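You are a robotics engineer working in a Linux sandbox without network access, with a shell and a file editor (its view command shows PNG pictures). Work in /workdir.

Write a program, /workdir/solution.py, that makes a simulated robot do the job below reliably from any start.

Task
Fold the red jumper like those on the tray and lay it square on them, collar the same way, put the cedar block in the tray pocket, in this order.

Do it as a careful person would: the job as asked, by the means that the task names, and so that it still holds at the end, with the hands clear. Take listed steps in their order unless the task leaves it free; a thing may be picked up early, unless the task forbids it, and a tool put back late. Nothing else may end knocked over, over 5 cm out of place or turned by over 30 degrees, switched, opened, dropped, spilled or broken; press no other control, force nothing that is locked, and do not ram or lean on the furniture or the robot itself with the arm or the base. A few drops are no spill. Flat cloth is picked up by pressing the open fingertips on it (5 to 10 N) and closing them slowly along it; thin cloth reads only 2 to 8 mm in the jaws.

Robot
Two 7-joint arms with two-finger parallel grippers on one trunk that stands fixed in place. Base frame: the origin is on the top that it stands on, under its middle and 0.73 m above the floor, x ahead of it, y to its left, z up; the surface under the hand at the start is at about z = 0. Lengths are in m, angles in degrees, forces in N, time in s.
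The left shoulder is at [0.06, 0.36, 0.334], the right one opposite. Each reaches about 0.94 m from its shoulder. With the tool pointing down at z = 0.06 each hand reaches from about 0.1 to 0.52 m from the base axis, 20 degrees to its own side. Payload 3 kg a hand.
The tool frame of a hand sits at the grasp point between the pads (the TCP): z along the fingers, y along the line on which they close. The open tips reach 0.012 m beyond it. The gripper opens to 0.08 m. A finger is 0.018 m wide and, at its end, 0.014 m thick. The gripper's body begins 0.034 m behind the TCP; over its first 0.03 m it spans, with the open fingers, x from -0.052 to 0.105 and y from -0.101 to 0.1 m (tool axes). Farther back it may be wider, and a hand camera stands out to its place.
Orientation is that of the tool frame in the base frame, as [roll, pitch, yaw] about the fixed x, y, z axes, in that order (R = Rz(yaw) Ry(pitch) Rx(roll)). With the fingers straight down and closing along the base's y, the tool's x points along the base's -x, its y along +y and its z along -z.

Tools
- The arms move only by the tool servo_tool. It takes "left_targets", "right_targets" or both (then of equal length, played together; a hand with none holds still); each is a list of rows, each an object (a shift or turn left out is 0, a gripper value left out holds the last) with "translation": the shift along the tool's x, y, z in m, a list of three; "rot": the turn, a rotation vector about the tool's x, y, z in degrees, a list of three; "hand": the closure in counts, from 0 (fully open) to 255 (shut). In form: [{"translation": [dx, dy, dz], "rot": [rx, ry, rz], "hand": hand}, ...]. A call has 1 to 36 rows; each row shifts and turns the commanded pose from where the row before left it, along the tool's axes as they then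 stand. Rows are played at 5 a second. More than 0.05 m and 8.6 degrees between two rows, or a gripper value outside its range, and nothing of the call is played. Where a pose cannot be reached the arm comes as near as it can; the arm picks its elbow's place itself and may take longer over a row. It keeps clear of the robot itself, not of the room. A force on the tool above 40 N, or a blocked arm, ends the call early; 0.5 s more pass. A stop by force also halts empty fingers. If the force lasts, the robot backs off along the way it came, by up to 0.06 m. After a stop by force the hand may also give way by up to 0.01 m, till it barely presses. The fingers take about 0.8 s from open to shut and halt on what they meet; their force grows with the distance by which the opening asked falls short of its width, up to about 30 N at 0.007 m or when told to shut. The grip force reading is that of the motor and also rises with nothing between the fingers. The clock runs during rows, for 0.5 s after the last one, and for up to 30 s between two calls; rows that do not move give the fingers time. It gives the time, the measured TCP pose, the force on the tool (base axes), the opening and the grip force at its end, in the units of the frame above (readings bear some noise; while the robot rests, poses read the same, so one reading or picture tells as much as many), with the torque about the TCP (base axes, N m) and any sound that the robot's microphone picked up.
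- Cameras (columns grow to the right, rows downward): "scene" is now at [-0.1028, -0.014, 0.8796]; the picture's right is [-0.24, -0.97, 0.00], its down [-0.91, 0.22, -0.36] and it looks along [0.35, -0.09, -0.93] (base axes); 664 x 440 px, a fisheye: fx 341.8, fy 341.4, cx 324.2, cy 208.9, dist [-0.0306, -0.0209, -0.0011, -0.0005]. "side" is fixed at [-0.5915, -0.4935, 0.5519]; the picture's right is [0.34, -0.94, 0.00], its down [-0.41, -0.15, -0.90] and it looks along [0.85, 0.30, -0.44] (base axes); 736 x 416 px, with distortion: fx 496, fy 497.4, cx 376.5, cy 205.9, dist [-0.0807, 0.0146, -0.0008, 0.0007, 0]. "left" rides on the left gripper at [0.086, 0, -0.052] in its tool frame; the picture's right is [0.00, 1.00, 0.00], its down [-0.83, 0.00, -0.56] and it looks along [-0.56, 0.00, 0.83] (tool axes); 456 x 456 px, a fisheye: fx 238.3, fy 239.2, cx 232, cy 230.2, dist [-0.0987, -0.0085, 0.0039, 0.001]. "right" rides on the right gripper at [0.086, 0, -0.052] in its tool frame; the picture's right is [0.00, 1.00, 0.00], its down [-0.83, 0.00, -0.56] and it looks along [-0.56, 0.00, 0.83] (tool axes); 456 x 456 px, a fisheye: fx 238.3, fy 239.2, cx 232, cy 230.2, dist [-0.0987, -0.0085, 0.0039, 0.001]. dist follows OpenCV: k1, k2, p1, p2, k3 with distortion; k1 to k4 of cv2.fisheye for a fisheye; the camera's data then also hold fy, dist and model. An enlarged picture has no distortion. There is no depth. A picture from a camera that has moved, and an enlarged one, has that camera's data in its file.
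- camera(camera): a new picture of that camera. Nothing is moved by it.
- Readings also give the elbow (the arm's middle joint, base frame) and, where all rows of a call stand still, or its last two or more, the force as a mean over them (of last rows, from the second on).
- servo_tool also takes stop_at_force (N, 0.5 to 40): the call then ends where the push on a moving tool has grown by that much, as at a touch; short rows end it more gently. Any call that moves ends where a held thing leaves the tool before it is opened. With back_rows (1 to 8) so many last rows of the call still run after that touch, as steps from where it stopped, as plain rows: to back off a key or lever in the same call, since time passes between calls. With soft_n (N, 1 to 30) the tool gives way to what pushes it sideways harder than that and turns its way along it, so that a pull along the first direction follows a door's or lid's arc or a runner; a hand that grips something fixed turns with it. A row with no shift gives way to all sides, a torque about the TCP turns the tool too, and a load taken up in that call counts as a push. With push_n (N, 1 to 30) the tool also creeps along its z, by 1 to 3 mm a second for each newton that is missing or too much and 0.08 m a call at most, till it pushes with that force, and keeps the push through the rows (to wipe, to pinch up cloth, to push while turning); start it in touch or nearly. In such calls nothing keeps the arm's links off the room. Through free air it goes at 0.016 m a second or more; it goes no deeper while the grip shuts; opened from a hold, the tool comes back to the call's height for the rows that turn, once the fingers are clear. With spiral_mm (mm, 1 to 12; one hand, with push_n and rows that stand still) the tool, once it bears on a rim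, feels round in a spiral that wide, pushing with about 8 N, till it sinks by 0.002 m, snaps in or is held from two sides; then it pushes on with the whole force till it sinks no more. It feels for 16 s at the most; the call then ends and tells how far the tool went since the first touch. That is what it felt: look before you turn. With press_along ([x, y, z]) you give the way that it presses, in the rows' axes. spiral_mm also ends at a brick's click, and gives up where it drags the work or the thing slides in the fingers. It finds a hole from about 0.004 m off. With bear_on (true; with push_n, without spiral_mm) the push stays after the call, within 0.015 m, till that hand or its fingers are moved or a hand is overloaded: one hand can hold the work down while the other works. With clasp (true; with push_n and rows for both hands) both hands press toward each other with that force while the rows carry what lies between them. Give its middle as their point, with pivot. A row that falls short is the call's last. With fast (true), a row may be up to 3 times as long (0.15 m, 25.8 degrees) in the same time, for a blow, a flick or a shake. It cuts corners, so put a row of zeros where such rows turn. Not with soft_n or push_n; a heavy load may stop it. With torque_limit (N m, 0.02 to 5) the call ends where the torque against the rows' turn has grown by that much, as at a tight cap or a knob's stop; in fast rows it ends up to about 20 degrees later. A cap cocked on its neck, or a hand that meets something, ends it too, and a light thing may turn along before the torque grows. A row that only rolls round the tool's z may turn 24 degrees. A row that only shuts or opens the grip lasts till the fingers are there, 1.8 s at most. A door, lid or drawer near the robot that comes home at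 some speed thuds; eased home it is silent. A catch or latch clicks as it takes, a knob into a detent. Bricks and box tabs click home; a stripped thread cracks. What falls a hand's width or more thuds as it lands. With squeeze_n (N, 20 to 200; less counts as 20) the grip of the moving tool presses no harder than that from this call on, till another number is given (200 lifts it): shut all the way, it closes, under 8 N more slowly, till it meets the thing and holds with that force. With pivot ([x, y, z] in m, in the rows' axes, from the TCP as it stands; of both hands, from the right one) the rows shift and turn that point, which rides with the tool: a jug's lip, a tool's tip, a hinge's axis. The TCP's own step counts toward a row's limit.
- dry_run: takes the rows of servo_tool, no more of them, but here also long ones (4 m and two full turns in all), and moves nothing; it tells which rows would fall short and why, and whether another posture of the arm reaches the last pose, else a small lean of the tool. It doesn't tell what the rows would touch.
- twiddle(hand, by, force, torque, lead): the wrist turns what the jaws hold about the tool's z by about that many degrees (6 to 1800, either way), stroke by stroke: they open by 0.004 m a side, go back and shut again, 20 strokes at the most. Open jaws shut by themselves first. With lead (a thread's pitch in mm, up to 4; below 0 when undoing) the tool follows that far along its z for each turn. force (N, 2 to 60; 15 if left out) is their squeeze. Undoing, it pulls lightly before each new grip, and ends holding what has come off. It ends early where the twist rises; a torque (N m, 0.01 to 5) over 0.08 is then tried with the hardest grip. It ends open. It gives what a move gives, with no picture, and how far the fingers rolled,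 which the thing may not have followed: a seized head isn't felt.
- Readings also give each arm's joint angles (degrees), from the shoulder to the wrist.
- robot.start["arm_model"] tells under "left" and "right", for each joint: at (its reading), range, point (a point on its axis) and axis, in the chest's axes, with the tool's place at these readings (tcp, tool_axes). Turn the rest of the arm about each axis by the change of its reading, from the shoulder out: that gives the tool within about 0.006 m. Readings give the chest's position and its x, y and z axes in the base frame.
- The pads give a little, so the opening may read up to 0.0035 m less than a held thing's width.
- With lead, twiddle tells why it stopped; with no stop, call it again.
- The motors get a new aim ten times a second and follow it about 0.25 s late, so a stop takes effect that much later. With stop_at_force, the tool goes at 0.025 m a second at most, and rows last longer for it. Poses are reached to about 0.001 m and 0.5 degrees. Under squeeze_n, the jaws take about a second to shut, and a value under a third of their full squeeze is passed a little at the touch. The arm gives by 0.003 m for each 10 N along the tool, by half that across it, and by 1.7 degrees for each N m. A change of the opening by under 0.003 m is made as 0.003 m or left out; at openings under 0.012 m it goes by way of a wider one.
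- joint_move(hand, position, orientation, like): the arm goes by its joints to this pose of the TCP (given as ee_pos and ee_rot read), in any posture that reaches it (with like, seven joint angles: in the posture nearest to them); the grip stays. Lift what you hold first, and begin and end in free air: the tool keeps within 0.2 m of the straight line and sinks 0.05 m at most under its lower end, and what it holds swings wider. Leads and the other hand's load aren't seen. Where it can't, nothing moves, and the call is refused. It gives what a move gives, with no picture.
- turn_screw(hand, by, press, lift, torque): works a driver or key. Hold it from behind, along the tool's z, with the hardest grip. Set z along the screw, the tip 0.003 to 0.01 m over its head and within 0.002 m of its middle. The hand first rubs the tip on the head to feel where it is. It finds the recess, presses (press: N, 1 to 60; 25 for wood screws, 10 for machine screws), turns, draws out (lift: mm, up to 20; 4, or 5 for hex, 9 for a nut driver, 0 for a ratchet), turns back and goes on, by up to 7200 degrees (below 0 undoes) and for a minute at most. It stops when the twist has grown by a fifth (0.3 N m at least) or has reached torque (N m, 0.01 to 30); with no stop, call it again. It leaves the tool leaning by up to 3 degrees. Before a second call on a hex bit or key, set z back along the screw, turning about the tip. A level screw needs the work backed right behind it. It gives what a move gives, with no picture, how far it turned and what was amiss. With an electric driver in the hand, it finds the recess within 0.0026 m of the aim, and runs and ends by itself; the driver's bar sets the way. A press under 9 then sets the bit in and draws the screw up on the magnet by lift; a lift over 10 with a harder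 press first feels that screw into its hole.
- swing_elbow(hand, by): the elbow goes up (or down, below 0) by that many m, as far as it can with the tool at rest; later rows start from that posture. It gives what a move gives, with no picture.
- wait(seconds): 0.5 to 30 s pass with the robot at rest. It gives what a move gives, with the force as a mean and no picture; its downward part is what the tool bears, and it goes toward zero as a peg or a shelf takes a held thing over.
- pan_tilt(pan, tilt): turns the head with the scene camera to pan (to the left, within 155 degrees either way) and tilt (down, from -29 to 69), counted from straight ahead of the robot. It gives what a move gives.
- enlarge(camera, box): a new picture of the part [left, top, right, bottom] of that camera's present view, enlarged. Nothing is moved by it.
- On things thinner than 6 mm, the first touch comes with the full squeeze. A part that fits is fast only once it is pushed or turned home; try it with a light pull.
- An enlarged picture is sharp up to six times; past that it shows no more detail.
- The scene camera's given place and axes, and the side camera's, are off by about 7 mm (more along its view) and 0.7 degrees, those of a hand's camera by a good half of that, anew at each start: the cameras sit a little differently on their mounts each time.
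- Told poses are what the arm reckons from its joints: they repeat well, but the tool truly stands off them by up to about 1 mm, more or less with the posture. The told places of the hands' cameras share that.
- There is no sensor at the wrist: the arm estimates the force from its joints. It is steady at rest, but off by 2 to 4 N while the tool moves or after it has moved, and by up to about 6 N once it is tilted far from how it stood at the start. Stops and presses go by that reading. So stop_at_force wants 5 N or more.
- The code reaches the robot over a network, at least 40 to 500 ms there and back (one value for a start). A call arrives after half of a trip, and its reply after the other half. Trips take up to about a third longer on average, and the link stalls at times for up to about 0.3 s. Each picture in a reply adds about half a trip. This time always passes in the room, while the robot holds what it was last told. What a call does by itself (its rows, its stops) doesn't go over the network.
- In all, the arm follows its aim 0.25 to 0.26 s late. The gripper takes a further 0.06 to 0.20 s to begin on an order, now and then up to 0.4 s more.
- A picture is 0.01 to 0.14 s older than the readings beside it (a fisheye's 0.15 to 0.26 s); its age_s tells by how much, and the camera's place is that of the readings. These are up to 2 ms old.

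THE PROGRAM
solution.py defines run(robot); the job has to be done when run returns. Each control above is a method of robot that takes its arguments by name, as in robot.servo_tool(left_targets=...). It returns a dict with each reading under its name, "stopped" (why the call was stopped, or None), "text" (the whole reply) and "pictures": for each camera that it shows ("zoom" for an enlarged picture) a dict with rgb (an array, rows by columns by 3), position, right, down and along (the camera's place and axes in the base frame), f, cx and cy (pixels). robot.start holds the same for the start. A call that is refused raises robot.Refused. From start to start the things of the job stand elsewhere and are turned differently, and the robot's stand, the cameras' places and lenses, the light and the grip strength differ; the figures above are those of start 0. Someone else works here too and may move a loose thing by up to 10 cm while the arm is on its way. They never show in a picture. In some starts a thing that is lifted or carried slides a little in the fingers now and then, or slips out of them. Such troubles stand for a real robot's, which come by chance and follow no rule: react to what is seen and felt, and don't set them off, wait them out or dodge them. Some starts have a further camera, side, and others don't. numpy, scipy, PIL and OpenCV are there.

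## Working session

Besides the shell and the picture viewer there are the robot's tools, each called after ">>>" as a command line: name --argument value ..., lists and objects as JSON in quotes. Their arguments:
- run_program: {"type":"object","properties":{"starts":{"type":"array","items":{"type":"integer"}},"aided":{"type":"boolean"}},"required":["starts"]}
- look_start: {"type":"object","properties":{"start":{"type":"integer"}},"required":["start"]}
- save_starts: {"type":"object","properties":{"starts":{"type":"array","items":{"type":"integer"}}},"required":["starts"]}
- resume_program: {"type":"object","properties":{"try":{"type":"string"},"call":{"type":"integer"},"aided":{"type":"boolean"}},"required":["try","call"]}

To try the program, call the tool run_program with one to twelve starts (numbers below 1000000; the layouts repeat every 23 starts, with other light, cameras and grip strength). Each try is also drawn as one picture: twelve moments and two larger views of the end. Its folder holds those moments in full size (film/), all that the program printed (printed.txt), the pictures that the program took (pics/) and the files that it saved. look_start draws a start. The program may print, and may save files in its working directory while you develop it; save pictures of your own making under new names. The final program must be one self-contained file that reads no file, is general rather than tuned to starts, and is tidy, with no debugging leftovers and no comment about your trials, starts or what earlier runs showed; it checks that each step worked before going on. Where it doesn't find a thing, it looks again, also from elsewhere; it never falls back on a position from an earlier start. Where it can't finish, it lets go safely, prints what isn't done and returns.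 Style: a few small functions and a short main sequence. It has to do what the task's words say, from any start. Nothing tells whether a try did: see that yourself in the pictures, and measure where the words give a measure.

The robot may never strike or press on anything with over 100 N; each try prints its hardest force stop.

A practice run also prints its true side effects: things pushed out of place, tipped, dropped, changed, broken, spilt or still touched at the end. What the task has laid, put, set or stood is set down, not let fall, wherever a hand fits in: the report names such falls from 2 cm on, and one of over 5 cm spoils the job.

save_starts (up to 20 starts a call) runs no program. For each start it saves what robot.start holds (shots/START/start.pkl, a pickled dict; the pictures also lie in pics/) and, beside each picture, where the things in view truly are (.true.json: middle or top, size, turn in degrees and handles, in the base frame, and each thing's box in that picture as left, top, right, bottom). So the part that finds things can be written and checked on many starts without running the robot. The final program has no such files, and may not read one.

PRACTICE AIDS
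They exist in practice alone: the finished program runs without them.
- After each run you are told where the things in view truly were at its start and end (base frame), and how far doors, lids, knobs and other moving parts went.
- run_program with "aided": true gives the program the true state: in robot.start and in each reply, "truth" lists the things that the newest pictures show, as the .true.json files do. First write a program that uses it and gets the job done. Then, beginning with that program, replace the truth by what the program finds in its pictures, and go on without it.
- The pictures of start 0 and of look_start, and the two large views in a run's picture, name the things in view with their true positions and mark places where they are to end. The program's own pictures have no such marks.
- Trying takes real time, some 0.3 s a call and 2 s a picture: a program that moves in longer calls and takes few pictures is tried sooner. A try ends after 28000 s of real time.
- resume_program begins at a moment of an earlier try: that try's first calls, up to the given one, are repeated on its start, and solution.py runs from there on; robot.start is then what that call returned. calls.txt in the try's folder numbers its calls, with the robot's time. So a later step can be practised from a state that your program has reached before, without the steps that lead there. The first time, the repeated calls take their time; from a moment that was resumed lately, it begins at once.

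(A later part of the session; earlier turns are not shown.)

View /workdir/tmp/m1.png

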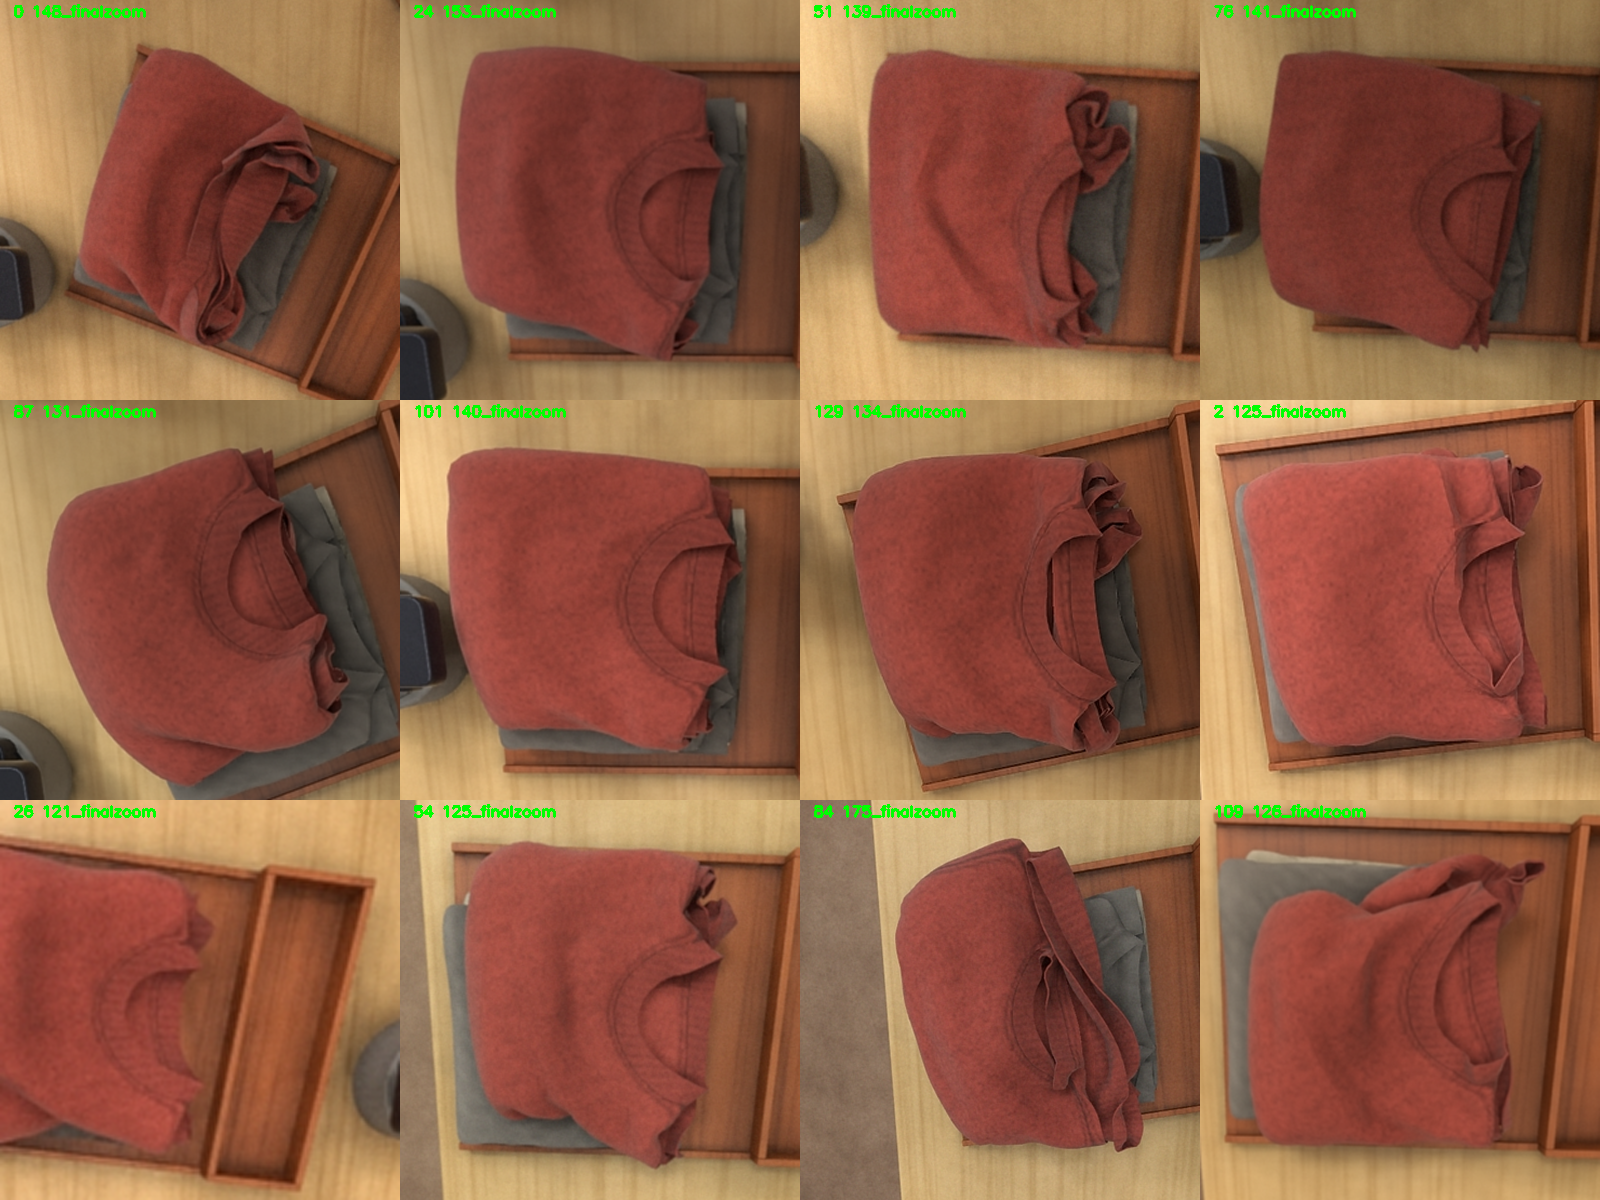

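View /workdir/tmp/m.png

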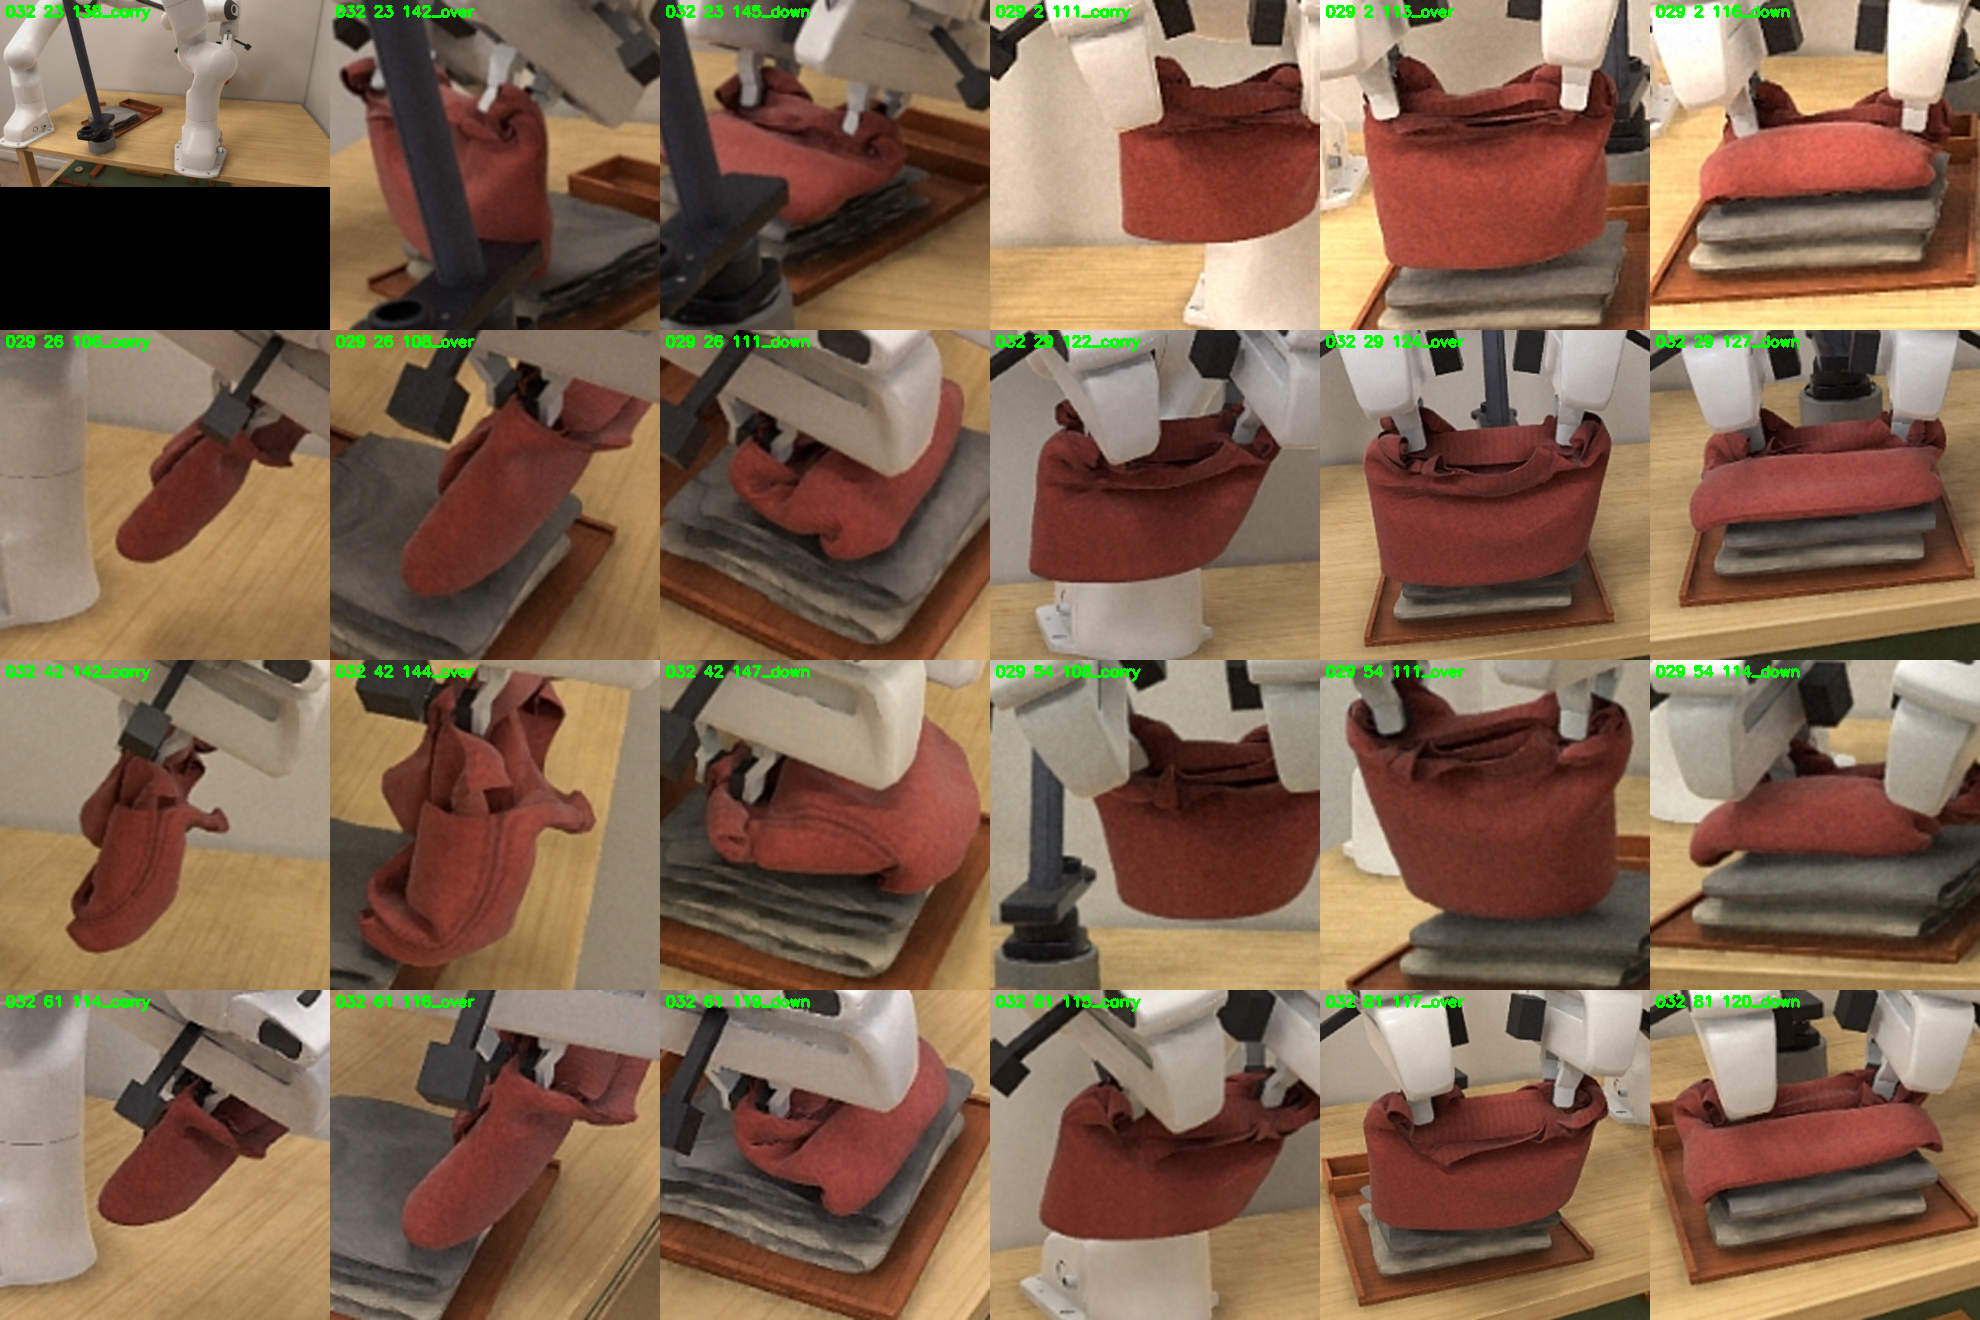

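```bash
cd /workdir; for r in 029_start2 029_start26 029_start54 029_start109 032_start29 032_start81 032_start61 032_start42 032_start100; do echo == $r $(grep ^table runs/$r/log.txt | tail -1); awk '/^package/{p=1} p&&/^    (near|far)/{print} /^FINAL/{exit}' runs/$r/log.txt | sed 's/F \[.*\] w/w/' | cut -c1-130 > tmp/x.txt; n=$(grep -n " 0.0[12][0-9]*\] " tmp/x.txt | tail -1 | cut -d: -f1); sed -n "$((n-1)),$((n+8))p" tmp/x.txt; done
```

```text
== 029_start2 table 0.461 rim 0.088 pile [ 0.319 -0.033] [-0.995 -0.098] [0.169 0.178]
    near [0.357 0.349 0.021] [-90.  -8.   0.] w 0.0129 q [-32, 16, 23, 164, -42, 12, -59] elb [0.21 0.42 0.62] 
    far [0.356 0.225 0.024] [90. -7. 20.] w 0.012 q [27, 51, 33, 109, -20, 15, -24] elb [ 0.3  -0.19  0.48] 
    near [0.308 0.35  0.268] [-90. -28.  -2.] w 0.012 q [-40, -41, 39, 156, 20, 87, -111] elb [-0.03  0.22  0.62] 
    far [0.308 0.221 0.268] [ 90. -27.  17.] w 0.0113 q [4, 35, 64, 109, 2, 52, -28] elb [ 0.26 -0.27  0.57] 
    near [0.308 0.35  0.268] [-90. -28.  -2.] w 0.012 q [-18, -34, 18, 157, 10, 83, -99] elb [-0.04  0.3   0.64] 
    far [0.308 0.221 0.268] [ 90. -27.  17.] w 0.0113 q [41, 19, 21, 107, 31, 57, -47] elb [ 0.18 -0.22  0.61] 
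    near [0.408 0.042 0.204] [-84.   1. -10.] w 0.012 q [-11, -6, 53, 146, 22, 32, -60] elb [0.09 0.3  0.65] 
    far [ 0.421 -0.088  0.202] [96. -1. 10.] w 0.011 q [26, -6, 9, 148, 18, 34, -74] elb [ 0.1  -0.33  0.66] 
    near [0.294 0.03  0.099] [-84.   1. -10.] w 0.012 q [1, 8, 49, 160, -4, 6, -30] elb [0.16 0.3  0.64] 
    far [ 0.307 -0.099  0.1  ] [96. -1. 10.] w 0.0113 q [36, 0, 16, 165, 40, 10, -83] elb [ 0.11 -0.3   0.65] 
== 029_start26 table 0.467 rim 0.078 pile [ 0.302 -0.043] [-0.992 0.129] [0.171 0.179]
    near [0.348 0.337 0.021] [-91. -10.   0.] w 0.0085 q [-33, 16, 26, 164, -37, 14, -61] elb [0.21 0.41 0.62] 
    far [0.346 0.212 0.023] [ 89. -10.  20.] w 0.0078 q [46, 43, 18, 112, 27, 16, -57] elb [ 0.23 -0.15  0.51] 
    near [0.305 0.336 0.267] [-91. -28.  -2.] w 0.0071 q [-26, -36, 28, 157, 15, 85, -103] elb [-0.04  0.27  0.63] 
    far [0.302 0.208 0.266] [ 89. -27.  17.] w 0.0068 q [36, 18, 25, 110, 30, 56, -47] elb [ 0.17 -0.23  0.61] 
    near [0.405 0.009 0.212] [-97.  -1. -10.] w 0.0071 q [-27, -4, 72, 141, 20, 36, -69] elb [0.1  0.29 0.65] 
    far [ 0.388 -0.12   0.21 ] [83.  1. 10.] w 0.0068 q [24, -15, 11, 157, 20, 33, -63] elb [ 0.05 -0.35  0.66] 
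    near [0.279 0.025 0.1  ] [-97. -11. -17.] w 0.0071 q [-20, 15, 72, 159, 28, 11, -74] elb [0.19 0.32 0.63] 
    far [ 0.263 -0.104  0.1  ] [83. -9.  2.] w 0.0068 q [33, -4, 20, 166, 26, 23, -54] elb [ 0.09 -0.31  0.66] 
    near [0.279 0.025 0.1  ] [-97. -11. -17.] w 0.035 q [-20, 15, 72, 159, 28, 11, -74] elb [0.19 0.32 0.63] 
    far [ 0.263 -0.104  0.099] [83. -9.  2.] w 0.0347 q [33, -4, 20, 166, 26, 23, -54] elb [ 0.09 -0.31  0.65] 
== 029_start54 table 0.419 rim -0.006 pile [ 0.296 -0.121] [-1. 0.025] [0.176 0.182]
    near [0.312 0.256 0.022] [-89. -12.   5.] w 0.0083 q [-18, 15, 30, 166, -34, 17, -43] elb [0.22 0.37 0.62] 
    far [0.314 0.129 0.023] [ 91. -13.  25.] w 0.0068 q [18, 43, 40, 132, 16, 2, -60] elb [ 0.29 -0.23  0.52] 
    near [0.264 0.255 0.27 ] [-89. -32.   5.] w 0.0079 q [-19, -41, 39, 156, 22, 93, -90] elb [-0.07  0.26  0.61] ELBOWBACK
    far [0.266 0.126 0.27 ] [ 91. -33.  25.] w 0.0065 q [-26, 12, 85, 131, 39, 50, -59] elb [ 0.16 -0.32  0.64] 
    near [0.264 0.255 0.269] [-89. -32.   5.] w 0.0079 q [2, -34, 18, 157, 14, 88, -78] elb [-0.05  0.34  0.64] 
    near [ 0.391 -0.058  0.204] [-91.  -0. -10.] w 0.0079 q [9, 7, 42, 135, 4, 33, -45] elb [0.15 0.29 0.64] 
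    far [ 0.387 -0.189  0.205] [89.  0. 10.] w 0.0061 q [-109, 30, 127, 162, -25, 36, -46] elb [ 0.08 -0.49  0.63] 
    far [ 0.387 -0.189  0.205] [89.  0. 10.] w 0.0061 q [-139, 21, 163, 163, 5, 33, -68] elb [ 0.05 -0.4   0.66] 
    near [ 0.278 -0.055  0.1  ] [-91. -20. -20.] w 0.0079 q [0, 23, 56, 145, 28, 19, -65] elb [0.23 0.29 0.61] 
    far [ 0.275 -0.184  0.1  ] [ 89. -20.  -0.] w 0.0065 q [-99, 10, 131, 167, 5, 35, -60] elb [ 0.12 -0.37  0.65] 
== 029_start109 table 0.457 rim 0.084 pile [ 0.329 -0.031] [-0.999 0.032] [0.171 0.181]
    near [0.361 0.343 0.019] [-89.  -7.   0.] w 0.0099 q [-29, 17, 21, 163, -41, 11, -57] elb [0.22 0.41 0.61] 
    far [0.362 0.219 0.019] [91. -8. 20.] w 0.0073 q [47, 45, 16, 109, 26, 16, -59] elb [ 0.23 -0.14  0.5 ] 
    near [0.32  0.343 0.267] [-89. -25.  -2.] w 0.0094 q [-24, -35, 25, 156, 14, 81, -101] elb [-0.03  0.28  0.64] 
    far [0.322 0.213 0.266] [ 91. -25.  17.] w 0.0067 q [39, 19, 21, 108, 29, 56, -48] elb [ 0.18 -0.23  0.61] 
    near [0.426 0.032 0.21 ] [-92.  -0. -10.] w 0.0093 q [-21, -2, 61, 141, 17, 35, -65] elb [0.11 0.3  0.65] 
    far [ 0.422 -0.099  0.209] [88.  0. 10.] w 0.0065 q [25, -8, 9, 150, 17, 34, -68] elb [ 0.09 -0.33  0.66] 
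    near [0.301 0.036 0.1  ] [-92.  -3. -10.] w 0.0093 q [-9, 10, 58, 159, 2, 10, -46] elb [0.16 0.31 0.64] 
    far [ 0.297 -0.094  0.1  ] [88. -2. 10.] w 0.0065 q [37, 0, 16, 165, 42, 12, -76] elb [ 0.11 -0.3   0.65] 
    near [0.301 0.035 0.1  ] [-92.  -3. -10.] w 0.0353 q [-9, 10, 58, 159, 2, 10, -46] elb [0.16 0.31 0.64] 
    far [ 0.297 -0.094  0.099] [88. -2. 10.] w 0.0355 q [37, 0, 16, 165, 42, 12, -76] elb [ 0.11 -0.3   0.65] 
== 032_start29 table 0.469 rim 0.072 pile [ 0.333 -0.044] [-0.997 0.073] [0.176 0.179]
    near [0.353 0.344 0.02 ] [-91.  -8.   0.] w 0.0102 q [-32, 16, 22, 164, -42, 11, -58] elb [0.22 0.42 0.62] 
    far [0.35 0.22 0.02] [89. -7. 20.] w 0.0081 q [53, 43, 11, 110, 33, 15, -60] elb [ 0.21 -0.13  0.51] 
    near [0.31  0.343 0.268] [-91. -28.  -2.] w 0.0098 q [-6, -31, 8, 156, 6, 83, -94] elb [-0.03  0.34  0.65] 
    far [0.308 0.215 0.265] [ 89. -27.  17.] w 0.0076 q [44, 18, 17, 108, 33, 58, -48] elb [ 0.17 -0.22  0.61] 
    near [0.45  0.021 0.2  ] [-94.  -1. -10.] w 0.009 q [7, 5, 32, 137, 10, 34, -63] elb [0.15 0.3  0.64] 
    far [ 0.44  -0.106  0.2  ] [86.  1. 10.] w 0.0073 q [32, -5, 1, 148, 16, 32, -66] elb [ 0.1  -0.33  0.66] 
    near [0.316 0.025 0.1  ] [-94.  -3. -10.] w 0.009 q [13, 8, 38, 156, 16, 12, -58] elb [0.15 0.28 0.64] 
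    far [ 0.306 -0.102  0.1  ] [86. -2. 10.] w 0.0074 q [43, 0, 8, 165, 40, 11, -74] elb [ 0.11 -0.3   0.65] 
    near [0.315 0.026 0.1  ] [-94.  -3. -10.] w 0.0449 q [13, 8, 38, 156, 16, 12, -59] elb [0.15 0.28 0.64] 
    far [ 0.306 -0.102  0.1  ] [86. -2. 10.] w 0.0454 q [43, 0, 8, 165, 42, 12, -75] elb [ 0.11 -0.3   0.65] 
== 032_start81 table 0.461 rim 0.039 pile [ 0.309 -0.08 ] [-0.995 0.099] [0.175 0.179]
    near [0.353 0.298 0.02 ] [-91.  -5.   3.] w 0.0218 q [148, -19, -151, 162, -62, 13, -33] elb [0.23 0.42 0.61] 
    far [0.353 0.172 0.021] [89. -5. 22.] w 0.0201 q [46, 40, 17, 119, 41, 7, -72] elb [ 0.22 -0.15  0.53] 
    near [0.353 0.298 0.02 ] [-91.  -5.   3.] w 0.0102 q [147, -19, -150, 162, -62, 13, -34] elb [0.23 0.42 0.61] 
    far [0.352 0.173 0.02 ] [89. -5. 22.] w 0.0085 q [46, 40, 17, 119, 41, 7, -72] elb [ 0.22 -0.15  0.53] 
    near [0.31  0.296 0.268] [-91. -25.   0.] w 0.0099 q [58, -45, -45, 156, -19, 84, -56] elb [0.01 0.55 0.6 ] 
    far [0.306 0.169 0.266] [ 89. -25.  20.] w 0.0082 q [42, 10, 16, 120, 37, 53, -54] elb [ 0.14 -0.26  0.63] 
    near [0.31  0.296 0.269] [-91. -25.   0.] w 0.0099 q [24, -33, -13, 157, -1, 80, -76] elb [-0.03  0.42  0.64] 
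    near [ 0.428 -0.016  0.184] [-96.  -1. -10.] w 0.0095 q [40, 7, 5, 136, 14, 32, -62] elb [0.15 0.28 0.64] 
    far [ 0.416 -0.145  0.185] [84.  1. 10.] w 0.0078 q [30, -9, 1, 156, 18, 29, -70] elb [ 0.09 -0.34  0.66] 
    near [ 0.308 -0.011  0.1  ] [-96. -11. -15.] w 0.0095 q [31, 11, 24, 148, 39, 21, -78] elb [0.16 0.26 0.63] 
== 032_start61 table 0.471 rim 0.068 pile [ 0.318 -0.057] [-0.987 -0.161] [0.178 0.18 ]
    near [0.365 0.322 0.021] [-92.  -5.   0.] w 0.0085 q [-24, 17, 19, 163, -43, 8, -54] elb [0.22 0.4  0.61] 
    far [0.361 0.196 0.022] [88. -5. 20.] w 0.01 q [28, 47, 29, 116, -22, 10, -21] elb [ 0.29 -0.19  0.5 ] 
    near [0.321 0.322 0.268] [-92. -23.   5.] w 0.0079 q [-36, -44, 44, 156, 21, 83, -106] elb [-0.05  0.21  0.6 ] 
    far [0.317 0.194 0.266] [ 88. -22.  25.] w 0.0091 q [-8, 32, 72, 120, 2, 39, -31] elb [ 0.26 -0.31  0.59] 
    near [0.321 0.322 0.268] [-92. -23.   5.] w 0.0079 q [-12, -34, 21, 157, 8, 79, -92] elb [-0.05  0.31  0.64] 
    far [0.317 0.194 0.266] [ 88. -22.  25.] w 0.0091 q [20, 15, 41, 118, 32, 44, -51] elb [ 0.17 -0.26  0.62] 
    near [0.416 0.034 0.191] [-81.   2. -10.] w 0.0073 q [-7, -1, 49, 145, 14, 29, -51] elb [0.12 0.3  0.65] 
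    far [ 0.438 -0.093  0.19 ] [99. -2. 10.] w 0.0089 q [5, -2, 29, 146, 19, 34, -81] elb [ 0.12 -0.32  0.65] 
    near [0.295 0.009 0.101] [-81.  -1. -10.] w 0.0074 q [7, 10, 46, 157, -2, 9, -27] elb [0.16 0.29 0.63] 
    far [ 0.316 -0.12   0.1  ] [99. -4. 10.] w 0.0089 q [14, -1, 33, 164, 41, 16, -92] elb [ 0.11 -0.3   0.65] 
== 032_start42 table 0.463 rim 0.069 pile [ 0.288 -0.043] [-0.996 0.087] [0.176 0.18 ]
    near [0.355 0.324 0.019] [-90.  -7.   0.] w 0.0084 q [-26, 17, 22, 164, -42, 10, -54] elb [0.22 0.41 0.62] 
    far [0.356 0.199 0.019] [90. -8. 20.] w 0.0079 q [27, 48, 31, 114, -18, 12, -26] elb [ 0.29 -0.19  0.49] 
    near [0.316 0.323 0.267] [-90. -25.  -2.] w 0.0079 q [-37, -41, 41, 156, 23, 86, -108] elb [-0.04  0.22  0.61] 
    far [0.314 0.195 0.266] [ 90. -25.  17.] w 0.0072 q [-2, 31, 66, 114, 3, 50, -31] elb [ 0.25 -0.29  0.59] 
    near [0.315 0.324 0.267] [-90. -25.  -2.] w 0.0079 q [-19, -34, 23, 157, 14, 82, -98] elb [-0.04  0.29  0.64] 
    far [0.314 0.196 0.265] [ 90. -25.  17.] w 0.0072 q [17, 20, 45, 113, 21, 53, -43] elb [ 0.2  -0.26  0.61] 
    near [0.407 0.021 0.204] [-95.  -1. -10.] w 0.0078 q [-15, -2, 58, 143, 18, 34, -66] elb [0.11 0.3  0.65] 
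    far [ 0.394 -0.107  0.204] [85.  1. 10.] w 0.0071 q [4, -14, 34, 154, 28, 34, -71] elb [ 0.05 -0.32  0.66] 
    near [0.269 0.028 0.1  ] [-95. -11. -17.] w 0.0078 q [-11, 10, 68, 158, 47, 13, -85] elb [0.16 0.3  0.64] 
    far [ 0.258 -0.099  0.1  ] [85. -9.  2.] w 0.0072 q [12, -4, 43, 165, 30, 24, -58] elb [ 0.08 -0.3   0.65] 
== 032_start100 table 0.413 rim -0.017 pile [ 0.287 -0.13 ] [-0.999 0.039] [0.177 0.18 ]
    near [0.331 0.205 0.026] [-92. -11. -15.] w 0.0065 q [-93, -24, 129, 159, 89, 36, -140] elb [0.13 0.19 0.6 ] 
    near [0.331 0.205 0.027] [-92.  -8. -17.] w 0.0363 q [-93, -23, 129, 159, 89, 36, -140] elb [0.13 0.19 0.6 ] 
    near [0.33  0.206 0.218] [-92.  -2.   1.] w 0.0365 q [-117, 38, 141, 166, -30, 52, -40] elb [0.04 0.51 0.62] 
    near [0.329 0.205 0.218] [-92.  -2.   1.] w 0.0365 q [-130, 34, 156, 167, -17, 48, -49] elb [0.01 0.47 0.64] 
```

```bash
cd /workdir; ls runs/032_start67 | head -50 | tr '\n' ' '; cat runs/032_start67/printed.txt | cut -c1-400 | tail -20; sed -n 1,125p runs/032_start67/log.txt | cut -c1-200 | sed 's/F \[.*\] w/w/'
```

```text
006_side.pkl 010_tray.pkl 012_blockview.pkl 018_block.pkl 029_blockview.pkl 036_block.pkl 046_blockview.pkl 052_block.pkl 067_blockview.pkl 074_block.pkl 087_scene.pkl 090_heap.pkl 092_heap.pkl 098_hangscene.pkl 102_trail.pkl 110_T.pkl 117_Tlay.pkl 118_Tzoom.pkl 128_open.pkl 136_hem.pkl 140_cuffview.pkl 148_peel.pkl 154_cuffview.pkl 162_peel.pkl 168_tray2.pkl 172_two.pkl 183_carry.pkl 185_over.pkl 186_overscene.pkl 188_down.pkl 194_final.pkl 195_finalzoom.pkl 196_end.pkl 203_final.pkl 204_finalzoom.pkl 205_end.pkl calls.txt film film.png log.txt pics printed.txt solution.py state_hem_136.pk state_two_165.pk [1] servo_tool real 3 sim 2.2  
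    far [0.4   0.1   0.273] [0. 0. 0.] w 0.0801 q [50, 8, 4, 118, -1, 54, 54] elb [ 0.14 -0.26  0.64] 
[2] servo_tool real 3 sim 5.4  
    far [ 0.4   -0.28   0.241] [70.  0.  0.] w 0.0801 q [35, -30, -23, 161, -15, 48, -46] elb [ 0.   -0.44  0.65] 
[3] joint_move real 5 sim 8.3  
    far [ 0.4  -0.28  0.24] [70.  0.  0.] w 0.0801 q [-23, -34, 39, 160, 27, 51, -77] elb [-0.03 -0.26  0.63] 
[4] servo_tool real 2 sim 9.8  
    near [0.4   0.504 0.331] [-0.  0.  0.] w 0.0801 q [-22, -32, -1, 150, -1, 62, -22] elb [-0.03  0.33  0.65] 
[5] joint_move real 3 sim 12.0  
    near [0.363 0.6   0.341] [  0. -20.   0.] w 0.0801 q [-56, -20, 21, 135, -5, 79, -35] elb [0.07 0.32 0.66] 
    T [[0.048, 0.535, 0.003], [0.183, 0.672, 0.003], [0.096, 0.665, 0.035], [0.055, 0.577, 0.001]] [0.149, 0.589, 0.004] 0.19 0.07
[7] pan_tilt real 3 sim 14.9  
[8] joint_move real 2 sim 17.0  
    near [0.36 0.64 0.24] [0. 0. 0.] w 0.0801 q [-43, -16, 0, 151, 0, 45, -43] elb [0.06 0.36 0.66] 
[9] joint_move real 4 sim 20.6  
    far [0.27  0.063 0.342] [ 90.  -0. -20.] w 0.0801 q [56, -2, 11, 118, -8, 83, -21] elb [ 0.09 -0.29  0.65] 
    T [[0.048, 0.535, 0.003], [0.183, 0.672, 0.003], [0.096, 0.665, 0.035], [0.055, 0.577, 0.001]] [0.149, 0.589, 0.004] 0.19 0.07
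table 0.619 rim 0.118 pile [0.2   0.013] [ 0.97  -0.243] [0.176 0.185]
[11] joint_move real 2 sim 23.3  
    far [0.27  0.113 0.342] [ 90.  -0. -20.] w 0.0801 q [85, 6, -16, 107, -6, 86, -21] elb [ 0.09 -0.25  0.64] 
    T [[0.048, 0.535, 0.003], [0.183, 0.672, 0.003], [0.096, 0.665, 0.035], [0.055, 0.577, 0.001]] [0.149, 0.589, 0.004] 0.19 0.07
block 0 [[ 0.009 -0.009  0.188 42.879]]
[13] servo_tool real 5 sim 29.9  
    far [ 0.28  -0.66   0.299] [0. 0. 0.] w 0.0801 q [17, -64, -61, 148, -52, 83, -11] elb [-0.17 -0.51  0.51] ELBOWBACK
[14] joint_move real 3 sim 32.3  
    far [ 0.28 -0.66  0.3 ] [0. 0. 0.] w 0.0801 q [-27, -32, -26, 152, -15, 58, -42] elb [-0.05 -0.34  0.64] 
[15] joint_move real 3 sim 34.8  
    near [0.269 0.188 0.2  ] [-27.  -8.   7.] w 0.0801 q [-1, -43, 47, 168, 33, 61, -13] elb [-0.11  0.3   0.6 ] ELBOWBACK
[16] dry_run real 1 sim None  ['every row is in reach']
chosen near [  -0.009    0.188    0.02  -137.121   18.32    17.011]
[17] servo_tool real 5 sim 39.9  
    near [-0.008  0.187  0.08 ] [-137.   20.   22.] w 0.0801 q [51, -26, 83, 173, 31, 47, -40] elb [-0.08  0.41  0.62] ELBOWBACK
    T [[0.048, 0.535, 0.003], [0.183, 0.672, 0.003], [0.096, 0.665, 0.035], [0.055, 0.577, 0.001]] [0.149, 0.589, 0.004] 0.19 0.07
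block 0 [[ 0.004 -0.006  0.189 45.   ]]
block true [-0.004  0.186  0.011] 44.0
[19] servo_tool real 2 sim 42.1  
    near [-0.006  0.189  0.045] [-137.   20.   20.] w 0.0801 q [28, -20, 106, 173, 32, 35, -38] elb [-0.09  0.35  0.62] ELBOWBACK
[20] servo_tool real 3 sim 44.6  
    near [-0.006  0.189  0.02 ] [-137.   20.   20.] w 0.0801 q [10, -22, 128, 173, 41, 26, -44] elb [-0.11  0.32  0.61] ELBOWBACK
[21] servo_tool real 2 sim 46.4  
    near [-0.006  0.189  0.02 ] [-137.   18.   18.] w 0.0312 q [10, -22, 128, 173, 42, 26, -44] elb [-0.11  0.32  0.61] ELBOWBACK
[22] servo_tool real 6 sim 48.9 stopped in row 8 (right hand): the held thing left the tool; the commanded pose is now the measured one 
    near [0.076 0.188 0.116] [-27.  -8.   7.] w 0.0 q [38, -33, 69, 173, 28, 61, -33] elb [-0.1   0.39  0.62] ELBOWBACK
SHORT 0.211
TROUBLE ways)
    ~~~~~~~~~~^^^^^^
  File "solution.py", line 272, in check
    expect(short < 0.04, self.now["stopped"] or "a hand fell short")
    ~~~~~~^^^^^^^^^^^^^^^^^^^^^^^^^^^^^^^^^^^^^^^^^^^^^^^^^^^^^^^^^^
  File "solution.py", line 57, in expect
    raise Trouble(otherwise)
<run_path>.Trouble: stopped in row 8 (right hand): the held thing left the tool; the commanded pose is now the measured one

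[23] servo_tool real 1 sim 50.1  
    far [ 0.28 -0.66  0.3 ] [0. 0. 0.] w 0.0801 q [-27, -32, -26, 152, -16, 58, -41] elb [-0.05 -0.34  0.64] 
[24] servo_tool real 2 sim 51.7  
    near [0.076 0.188 0.116] [-104.    9.   33.] w 0.0299 q [38, -33, 69, 173, 28, 60, -33] elb [-0.1   0.39  0.62] ELBOWBACK
[25] servo_tool real 6 sim 55.0  
    near [0.195 0.289 0.22 ] [-104.  -38.   20.] w 0.0299 q [14, -33, 16, 167, 6, 89, -84] elb [-0.05  0.36  0.64] 
[26] joint_move real 4 sim 57.7  
    near [0.36 0.64 0.24] [0. 0. 0.] w 0.0299 q [-43, -16, 0, 151, 0, 45, -43] elb [0.05 0.36 0.66] 
[27] servo_tool real 8 sim 63.3  
    far [0.269 0.113 0.341] [ 90.  -0. -20.] w 0.0801 q [24, 8, 47, 107, -12, 86, -15] elb [ 0.13 -0.26  0.64] 
[28] joint_move real 5 sim 66.3  
    far [0.27  0.113 0.342] [ 90.  -0. -20.] w 0.0801 q [82, 6, -14, 107, -6, 86, -21] elb [ 0.1  -0.25  0.64] 
    T [[0.048, 0.535, 0.003], [0.183, 0.672, 0.003], [0.096, 0.665, 0.035], [0.055, 0.577, 0.001]] [0.149, 0.589, 0.004] 0.19 0.07
block 0 [[ 0.009  0.044  0.192 66.801]]
[30] servo_tool real 10 sim 72.8  
    far [ 0.279 -0.66   0.299] [0. 0. 0.] w 0.0801 q [17, -65, -61, 148, -53, 83, -10] elb [-0.18 -0.51  0.5 ] ELBOWBACK
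[31] joint_move real 4 sim 75.2  
    far [ 0.28 -0.66  0.3 ] [0. 0. 0.] w 0.0801 q [-28, -32, -26, 152, -16, 58, -41] elb [-0.05 -0.34  0.64] 
[32] joint_move real 3 sim 77.7  
    near [0.27  0.192 0.2  ] [-26.  -9.   7.] w 0.0299 q [-1, -42, 46, 167, 32, 62, -12] elb [-0.11  0.3   0.61] ELBOWBACK
[33] dry_run real 2 sim None  ['right hand would fall short: row 7, 8, 9, 10, 11, 12, 13, 14, 15, 16, 17, 18, 19, 20, 21, 22, 23, 24, 25 (row 7: joint 2, 4 at its end (1 is at the shoulder); short by 
[34] dry_run real 2 sim None  ['every row is in reach']
chosen near [   0.044    0.192    0.02  -113.199   21.009   23.635]
[35] servo_tool real 6 sim 82.7  
    near [0.045 0.193 0.08 ] [-113.   21.   27.] w 0.0801 q [39, -35, 91, 174, 37, 52, -31] elb [-0.13  0.41  0.59] ELBOWBACK
    T [[0.048, 0.535, 0.003], [0.183, 0.672, 0.003], [0.096, 0.665, 0.035], [0.055, 0.577, 0.001]] [0.149, 0.589, 0.004] 0.19 0.07
block 0 []
block 0.006 []
block 0.057 []
block true [0.015 0.146 0.011] 67.0
[37] servo_tool real 2 sim 85.0  
    near [0.044 0.192 0.044] [-113.   21.   25.] w 0.0801 q [22, -30, 109, 173, 42, 40, -30] elb [-0.14  0.36  0.59] ELBOWBACK
[38] servo_tool real 4 sim 87.3 stopped in row 6 (right hand): the force on the tool changed by as much as was asked; the commanded pose now l 
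    near [0.044 0.192 0.024] [-113.   21.   25.] w 0.0801 q [11, -31, 122, 172, 47, 35, -33] elb [-0.15  0.33  0.58] ELBOWBACK
[39] servo_tool real 2 sim 89.3  
    near [0.044 0.192 0.024] [-113.   21.   24.] w 0.0 q [11, -32, 122, 172, 47, 36, -32] elb [-0.15  0.33  0.58] ELBOWBACK
TROUBLE lock
    lean = take_block(b, table, hand, block, (0, 15, -15, 30, -30, 40, -40, 90), range(0, 45, 5))
  File "solution.py", line 880, in take_block
    expect(b.width(hand) > 0.015, "the fingers missed the block")
    ~~~~~~^^^^^^^^^^^^^^^^^^^^^^^^^^^^^^^^^^^^^^^^^^^^^^^^^^^^^^^
  File "solution.py", line 57, in expect
    raise Trouble(otherwise)
<run_path>.Trouble: the fingers missed the block

[40] servo_tool real 1 sim 90.5  
    far [ 0.28 -0.66  0.3 ] [0. 0. 0.] w 0.0801 q [-27, -32, -26, 152, -16, 58, -41] elb [-0.05 -0.34  0.64] 
[41] servo_tool real 3 sim 92.1  
    near [0.044 0.192 0.024] [-113.   21.   24.] w 0.0299 q [11, -32, 122, 172, 47, 36, -32] elb [-0.15  0.33  0.58] ELBOWBACK
[42] servo_tool real 3 sim 94.5  ["right hand out of reach, approached as far as the arm can: row 7 (row 7: the arm would meet the robot's body; short by 0.014 m and 5.0 degrees)"]
    near [0.111 0.237 0.139] [-113.  -39.   20.] w 0.0299 q [25, -42, 70, 174, 28, 75, -61] elb [-0.14  0.37  0.59] ELBOWBACK
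SHORT 0.129
[43] joint_move real 4 sim 97.7  
    near [0.36  0.641 0.24 ] [0. 0. 0.] w 0.0299 q [-44, -16, 1, 151, 1, 45, -44] elb [0.06 0.35 0.66] 
[44] servo_tool real 7 sim 103.2  
    far [0.27  0.112 0.342] [ 90.  -0. -20.] w 0.0801 q [24, 8, 47, 107, -12, 86, -15] elb [ 0.13 -0.26  0.64] 
[45] joint_move real 5 sim 106.2  
    far [0.27  0.112 0.342] [ 90.  -0. -20.] w 0.0801 q [83, 6, -15, 108, -6, 85, -21] elb [ 0.09 -0.25  0.64] 
    T [[0.048, 0.535, 0.003], [0.183, 0.672, 0.003], [0.096, 0.665, 0.035], [0.055, 0.577, 0.001]] [0.149, 0.589, 0.004] 0.19 0.07
block 0 [[ 0.008 -0.007  0.126 66.038]]
[47] servo_tool real 7 sim 112.7  
    far [ 0.281 -0.66   0.301] [0. 0. 0.] w 0.0801 q [17, -65, -60, 148, -53, 83, -10] elb [-0.18 -0.51  0.51] ELBOWBACK
[48] joint_move real 4 sim 115.2  
    far [ 0.28 -0.66  0.3 ] [0. 0. 0.] w 0.0801 q [-28, -32, -25, 152, -16, 58, -41] elb [-0.05 -0.34  0.64] 
[49] joint_move real 3 sim 117.8  
    near [0.27  0.126 0.2  ] [-35.   0.   0.] w 0.0299 q [8, -39, 48, 167, 38, 48, -14] elb [-0.1   0.32  0.62] ELBOWBACK
[50] dry_run real 1 sim None  ['every row is in reach']
chosen near [  -0.007    0.126    0.02  -113.962    4.061    9.138]
[51] servo_tool real 4 sim 121.9  
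    near [-0.008  0.126  0.081] [-114.    5.   13.] w 0.0798 q [44, -20, 78, 172, 41, 34, -34] elb [-0.06  0.37  0.64] 
    T [[0.048, 0.535, 0.003], [0.183, 0.672, 0.003], [0.096, 0.665, 0.035], [0.055, 0.577, 0.001]] [0.149, 0.589, 0.004] 0.19 0.07
block 0 [[ 0.003 -0.005  0.125 68.199]]
```

```bash
cd /workdir; sed -n 126,200p runs/032_start67/log.txt | cut -c1-200 | sed 's/F \[.*\] w/w/' | grep -v "^    T"; grep -n -B3 -A6 "left the tool" runs/032_start42/log.txt | head -40 | cut -c1-200
```

```text
block true [-0.002  0.123  0.011] 68.0
[53] servo_tool real 2 sim 124.1  
    near [-0.004  0.124  0.045] [-114.    4.   11.] w 0.0798 q [4, -12, 117, 172, 41, 19, -35] elb [-0.05  0.29  0.64] 
[54] servo_tool real 3 sim 126.3  
    near [-0.004  0.125  0.021] [-114.    4.   11.] w 0.0798 q [-12, -19, 138, 168, 65, 17, -52] elb [-0.09  0.27  0.61] ELBOWBACK
[55] servo_tool real 2 sim 128.2  
    near [-0.004  0.125  0.021] [-114.    4.    9.] w 0.0312 q [-12, -19, 138, 168, 65, 17, -52] elb [-0.09  0.27  0.61] ELBOWBACK
[56] servo_tool real 9 sim 132.6  
    near [0.27  0.125 0.201] [-35.   0.   0.] w 0.0312 q [9, -38, 46, 167, 37, 48, -12] elb [-0.1   0.33  0.62] ELBOWBACK
[57] dry_run real 2 sim None  ['every row is in reach']
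chosen near [  0.38   -0.273   0.02  -34.562  -8.235   5.673]
[58] servo_tool real 8 sim 137.5  
    near [ 0.379 -0.274  0.056] [-35.  -8.   6.] w 0.0307 q [34, 64, 41, 74, -36, 65, 44] elb [0.29 0.14 0.42] 
[59] servo_tool real 3 sim 140.1 stopped in row 8 (right hand): the force on the tool changed by as much as was asked; the commanded pose now l 
    near [ 0.381 -0.274  0.031] [-35.  -8.   6.] w 0.0307 q [36, 66, 40, 72, -36, 64, 43] elb [0.29 0.13 0.4 ] 
TROUBLE ^^^^^^^^^^^^^^^^^^^^^^^^^^^^^^^^^^^^^^^^^^^^^^^^^^^^^^^^^^^
  File "solution.py", line 893, in set_block
    expect(b.at(hand)[2] < p[2] + 0.008, "the block didn't come down all the way")
    ~~~~~~^^^^^^^^^^^^^^^^^^^^^^^^^^^^^^^^^^^^^^^^^^^^^^^^^^^^^^^^^^^^^^^^^^^^^^^^
  File "solution.py", line 57, in expect
    raise Trouble(otherwise)
<run_path>.Trouble: the block didn't come down all the way

[60] servo_tool real 3 sim 141.2  
    far [ 0.28 -0.66  0.3 ] [0. 0. 0.] w 0.0801 q [-28, -32, -26, 152, -16, 58, -41] elb [-0.05 -0.34  0.64] 
[61] servo_tool real 3 sim 143.1 stopped in row 5 (right hand): the held thing left the tool; the commanded pose is now the measured one 
    near [ 0.38  -0.264  0.199] [-35.  -8.   5.] w 0.0 q [30, 50, 46, 76, -30, 76, 43] elb [0.27 0.17 0.49] 
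SHORT 0.62
[62] servo_tool real 2 sim 144.7  
    near [ 0.38  -0.264  0.199] [-35.  -8.   6.] w 0.0299 q [30, 50, 46, 76, -30, 76, 43] elb [0.27 0.17 0.49] 
[63] servo_tool real 6 sim 150.0  
    near [0.361 0.64  0.238] [0. 0. 0.] w 0.0299 q [-48, -16, 5, 151, 2, 45, -45] elb [0.06 0.35 0.66] 
[64] joint_move real 3 sim 151.4  
    near [0.36 0.64 0.24] [0. 0. 0.] w 0.0299 q [-45, -16, 2, 151, 1, 45, -44] elb [0.06 0.35 0.66] 
[65] servo_tool real 6 sim 157.0  
    far [0.27  0.113 0.342] [ 90.  -0. -20.] w 0.0801 q [24, 9, 47, 107, -12, 87, -15] elb [ 0.13 -0.26  0.64] 
[66] joint_move real 4 sim 159.9  
    far [0.27  0.113 0.342] [ 90.  -0. -20.] w 0.0801 q [82, 6, -14, 107, -6, 86, -20] elb [ 0.1  -0.25  0.64] 
block 0 [[  0.007   0.375  -0.281 144.162]]
[68] servo_tool real 6 sim 166.4  
    far [ 0.281 -0.66   0.297] [0. 0. 0.] w 0.0801 q [17, -64, -61, 148, -52, 82, -11] elb [-0.17 -0.51  0.51] ELBOWBACK
[69] joint_move real 3 sim 168.9  
    far [ 0.28 -0.66  0.3 ] [0. 0. 0.] w 0.0801 q [-28, -32, -25, 152, -16, 58, -41] elb [-0.05 -0.34  0.64] 
[70] servo_tool real 8 sim 174.3  
    near [ 0.377 -0.28   0.201] [-62.   0.   0.] w 0.0299 q [32, 46, 44, 83, -33, 65, 19] elb [0.26 0.17 0.51] 
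[71] joint_move real 3 sim 176.7  
    near [ 0.376 -0.28   0.2  ] [-62.   0.   0.] w 0.0299 q [63, 37, 0, 85, 0, 58, 2] elb [0.17 0.13 0.54] 
[72] dry_run real 1 sim None  ['every row is in reach']
chosen near [  0.375  -0.281   0.02  -35.838   0.      0.   ]
[73] servo_tool real 2 sim 179.2  
    near [ 0.376 -0.281  0.08 ] [-36.   0.   0.] w 0.0796 q [66, 48, -3, 85, 3, 47, 26] elb [0.18 0.1  0.49] 
block 0 [[  0.005   0.381  -0.281 143.616]]
block true [ 0.383 -0.28   0.011] 143.0
[75] servo_tool real 2 sim 181.4  
    near [ 0.381 -0.281  0.044] [-36.   0.   0.] w 0.0796 q [66, 52, -3, 83, 3, 45, 26] elb [0.19 0.09 0.46] 
[76] servo_tool real 2 sim 183.7  
    near [ 0.38  -0.281  0.021] [-36.   0.   0.] w 0.0796 q [66, 54, -3, 83, 3, 43, 26] elb [0.19 0.08 0.45] 
[77] servo_tool real 2 sim 185.5  
    near [ 0.38  -0.281  0.021] [-36.  -0.  -0.] w 0.0312 q [66, 54, -3, 83, 3, 43, 26] elb [0.19 0.08 0.45] 
[78] servo_tool real 4 sim 187.9  
    near [ 0.375 -0.281  0.2  ] [-62.   0.   0.] w 0.0312 q [63, 37, 1, 85, -1, 58, 2] elb [0.17 0.13 0.54] 
[79] dry_run real 1 sim None  ['every row is in reach']
chosen near [  0.38   -0.273   0.02  -62.036  -0.      0.   ]
[80] servo_tool real 3 sim 190.6  
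    near [ 0.38  -0.274  0.056] [-62.   0.   0.] w 0.0312 q [62, 49, 1, 86, -2, 45, 2] elb [0.19 0.1  0.48] 
[81] servo_tool real 4 sim 193.6 stopped in row 9 (right hand): the force on the tool changed by as much as was asked; the commanded pose now l 
    near [ 0.38  -0.274  0.021] [-62.   0.   0.] w 0.0312 q [62, 53, 1, 84, -2, 42, 2] elb [0.2  0.09 0.46] 
[82] servo_tool real 1 sim 194.9  
    near [ 0.38  -0.273  0.021] [-62.   0.  -0.] w 0.0564 q [62, 53, 1, 85, -2, 42, 2] elb [0.2  0.09 0.46] 
[83] servo_tool real 2 sim 196.9  
    near [ 0.381 -0.274  0.161] [-62.   0.  -0.] w 0.0564 q [61, 39, 2, 87, -2, 54, 2] elb [0.18 0.13 0.53] 
[84] servo_tool real 6 sim 202.1  
    near [0.361 0.64  0.241] [0. 0. 0.] w 0.0564 q [6, -24, -49, 150, -24, 49, -25] elb [-0.01  0.43  0.64] 
35-    near [0.373 0.146 0.02 ] [-84.   0.   0.] F [-0.3, -0.5, -0.5] w 0.08 q [13, 21, 12, 154, -38, 6, -21] elb [0.24 0.3  0.6 ] 
36-[19] servo_tool real 2 sim 30.5  
37-    near [0.373 0.146 0.02 ] [-84.  -0.  -0.] F [-0.4, -0.5, -0.2] w 0.0314 q [13, 21, 12, 154, -38, 6, -21] elb [0.24 0.3  0.6 ] 
38:[20] servo_tool real 2 sim 32.0 stopped in row 5 (left hand): the held thing left the tool; the commanded pose is now the measured one 
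39-    near [0.372 0.149 0.117] [-31.   0.   0.] F [-1.1, -2.1, -1.0] w 0.0 q [-4, -2, 40, 161, 3, 21, -35] elb [0.12 0.31 0.65] 
40-SHORT 0.083
41-TROUBLE (ways)
42-    ~~~~~~~~~~^^^^^^
43-  File "solution.py", line 272, in check
44-    expect(short < 0.04, self.now["stopped"] or "a hand fell short")
45-    ~~~~~~^^^^^^^^^^^^^^^^^^^^^^^^^^^^^^^^^^^^^^^^^^^^^^^^^^^^^^^^^^
46-  File "solution.py", line 57, in expect
47-    raise Trouble(otherwise)
48:<run_path>.Trouble: stopped in row 5 (left hand): the held thing left the tool; the commanded pose is now the measured one
49-
50-[21] servo_tool real 2 sim 32.7  
51-    far [ 0.28 -0.66  0.3 ] [0. 0. 0.] F [0.1, -1.0, 0.2] w 0.08 q [-26, -32, -27, 152, -16, 58, -41] elb [-0.05 -0.35  0.64] 
52-[22] servo_tool real 1 sim 34.0  
53-    near [0.372 0.149 0.117] [-68.   0.   0.] F [-1.0, -2.0, -1.0] w 0.03 q [-4, -2, 39, 160, 3, 21, -35] elb [0.12 0.31 0.65] 
54-[23] servo_tool real 2 sim 35.6  
```

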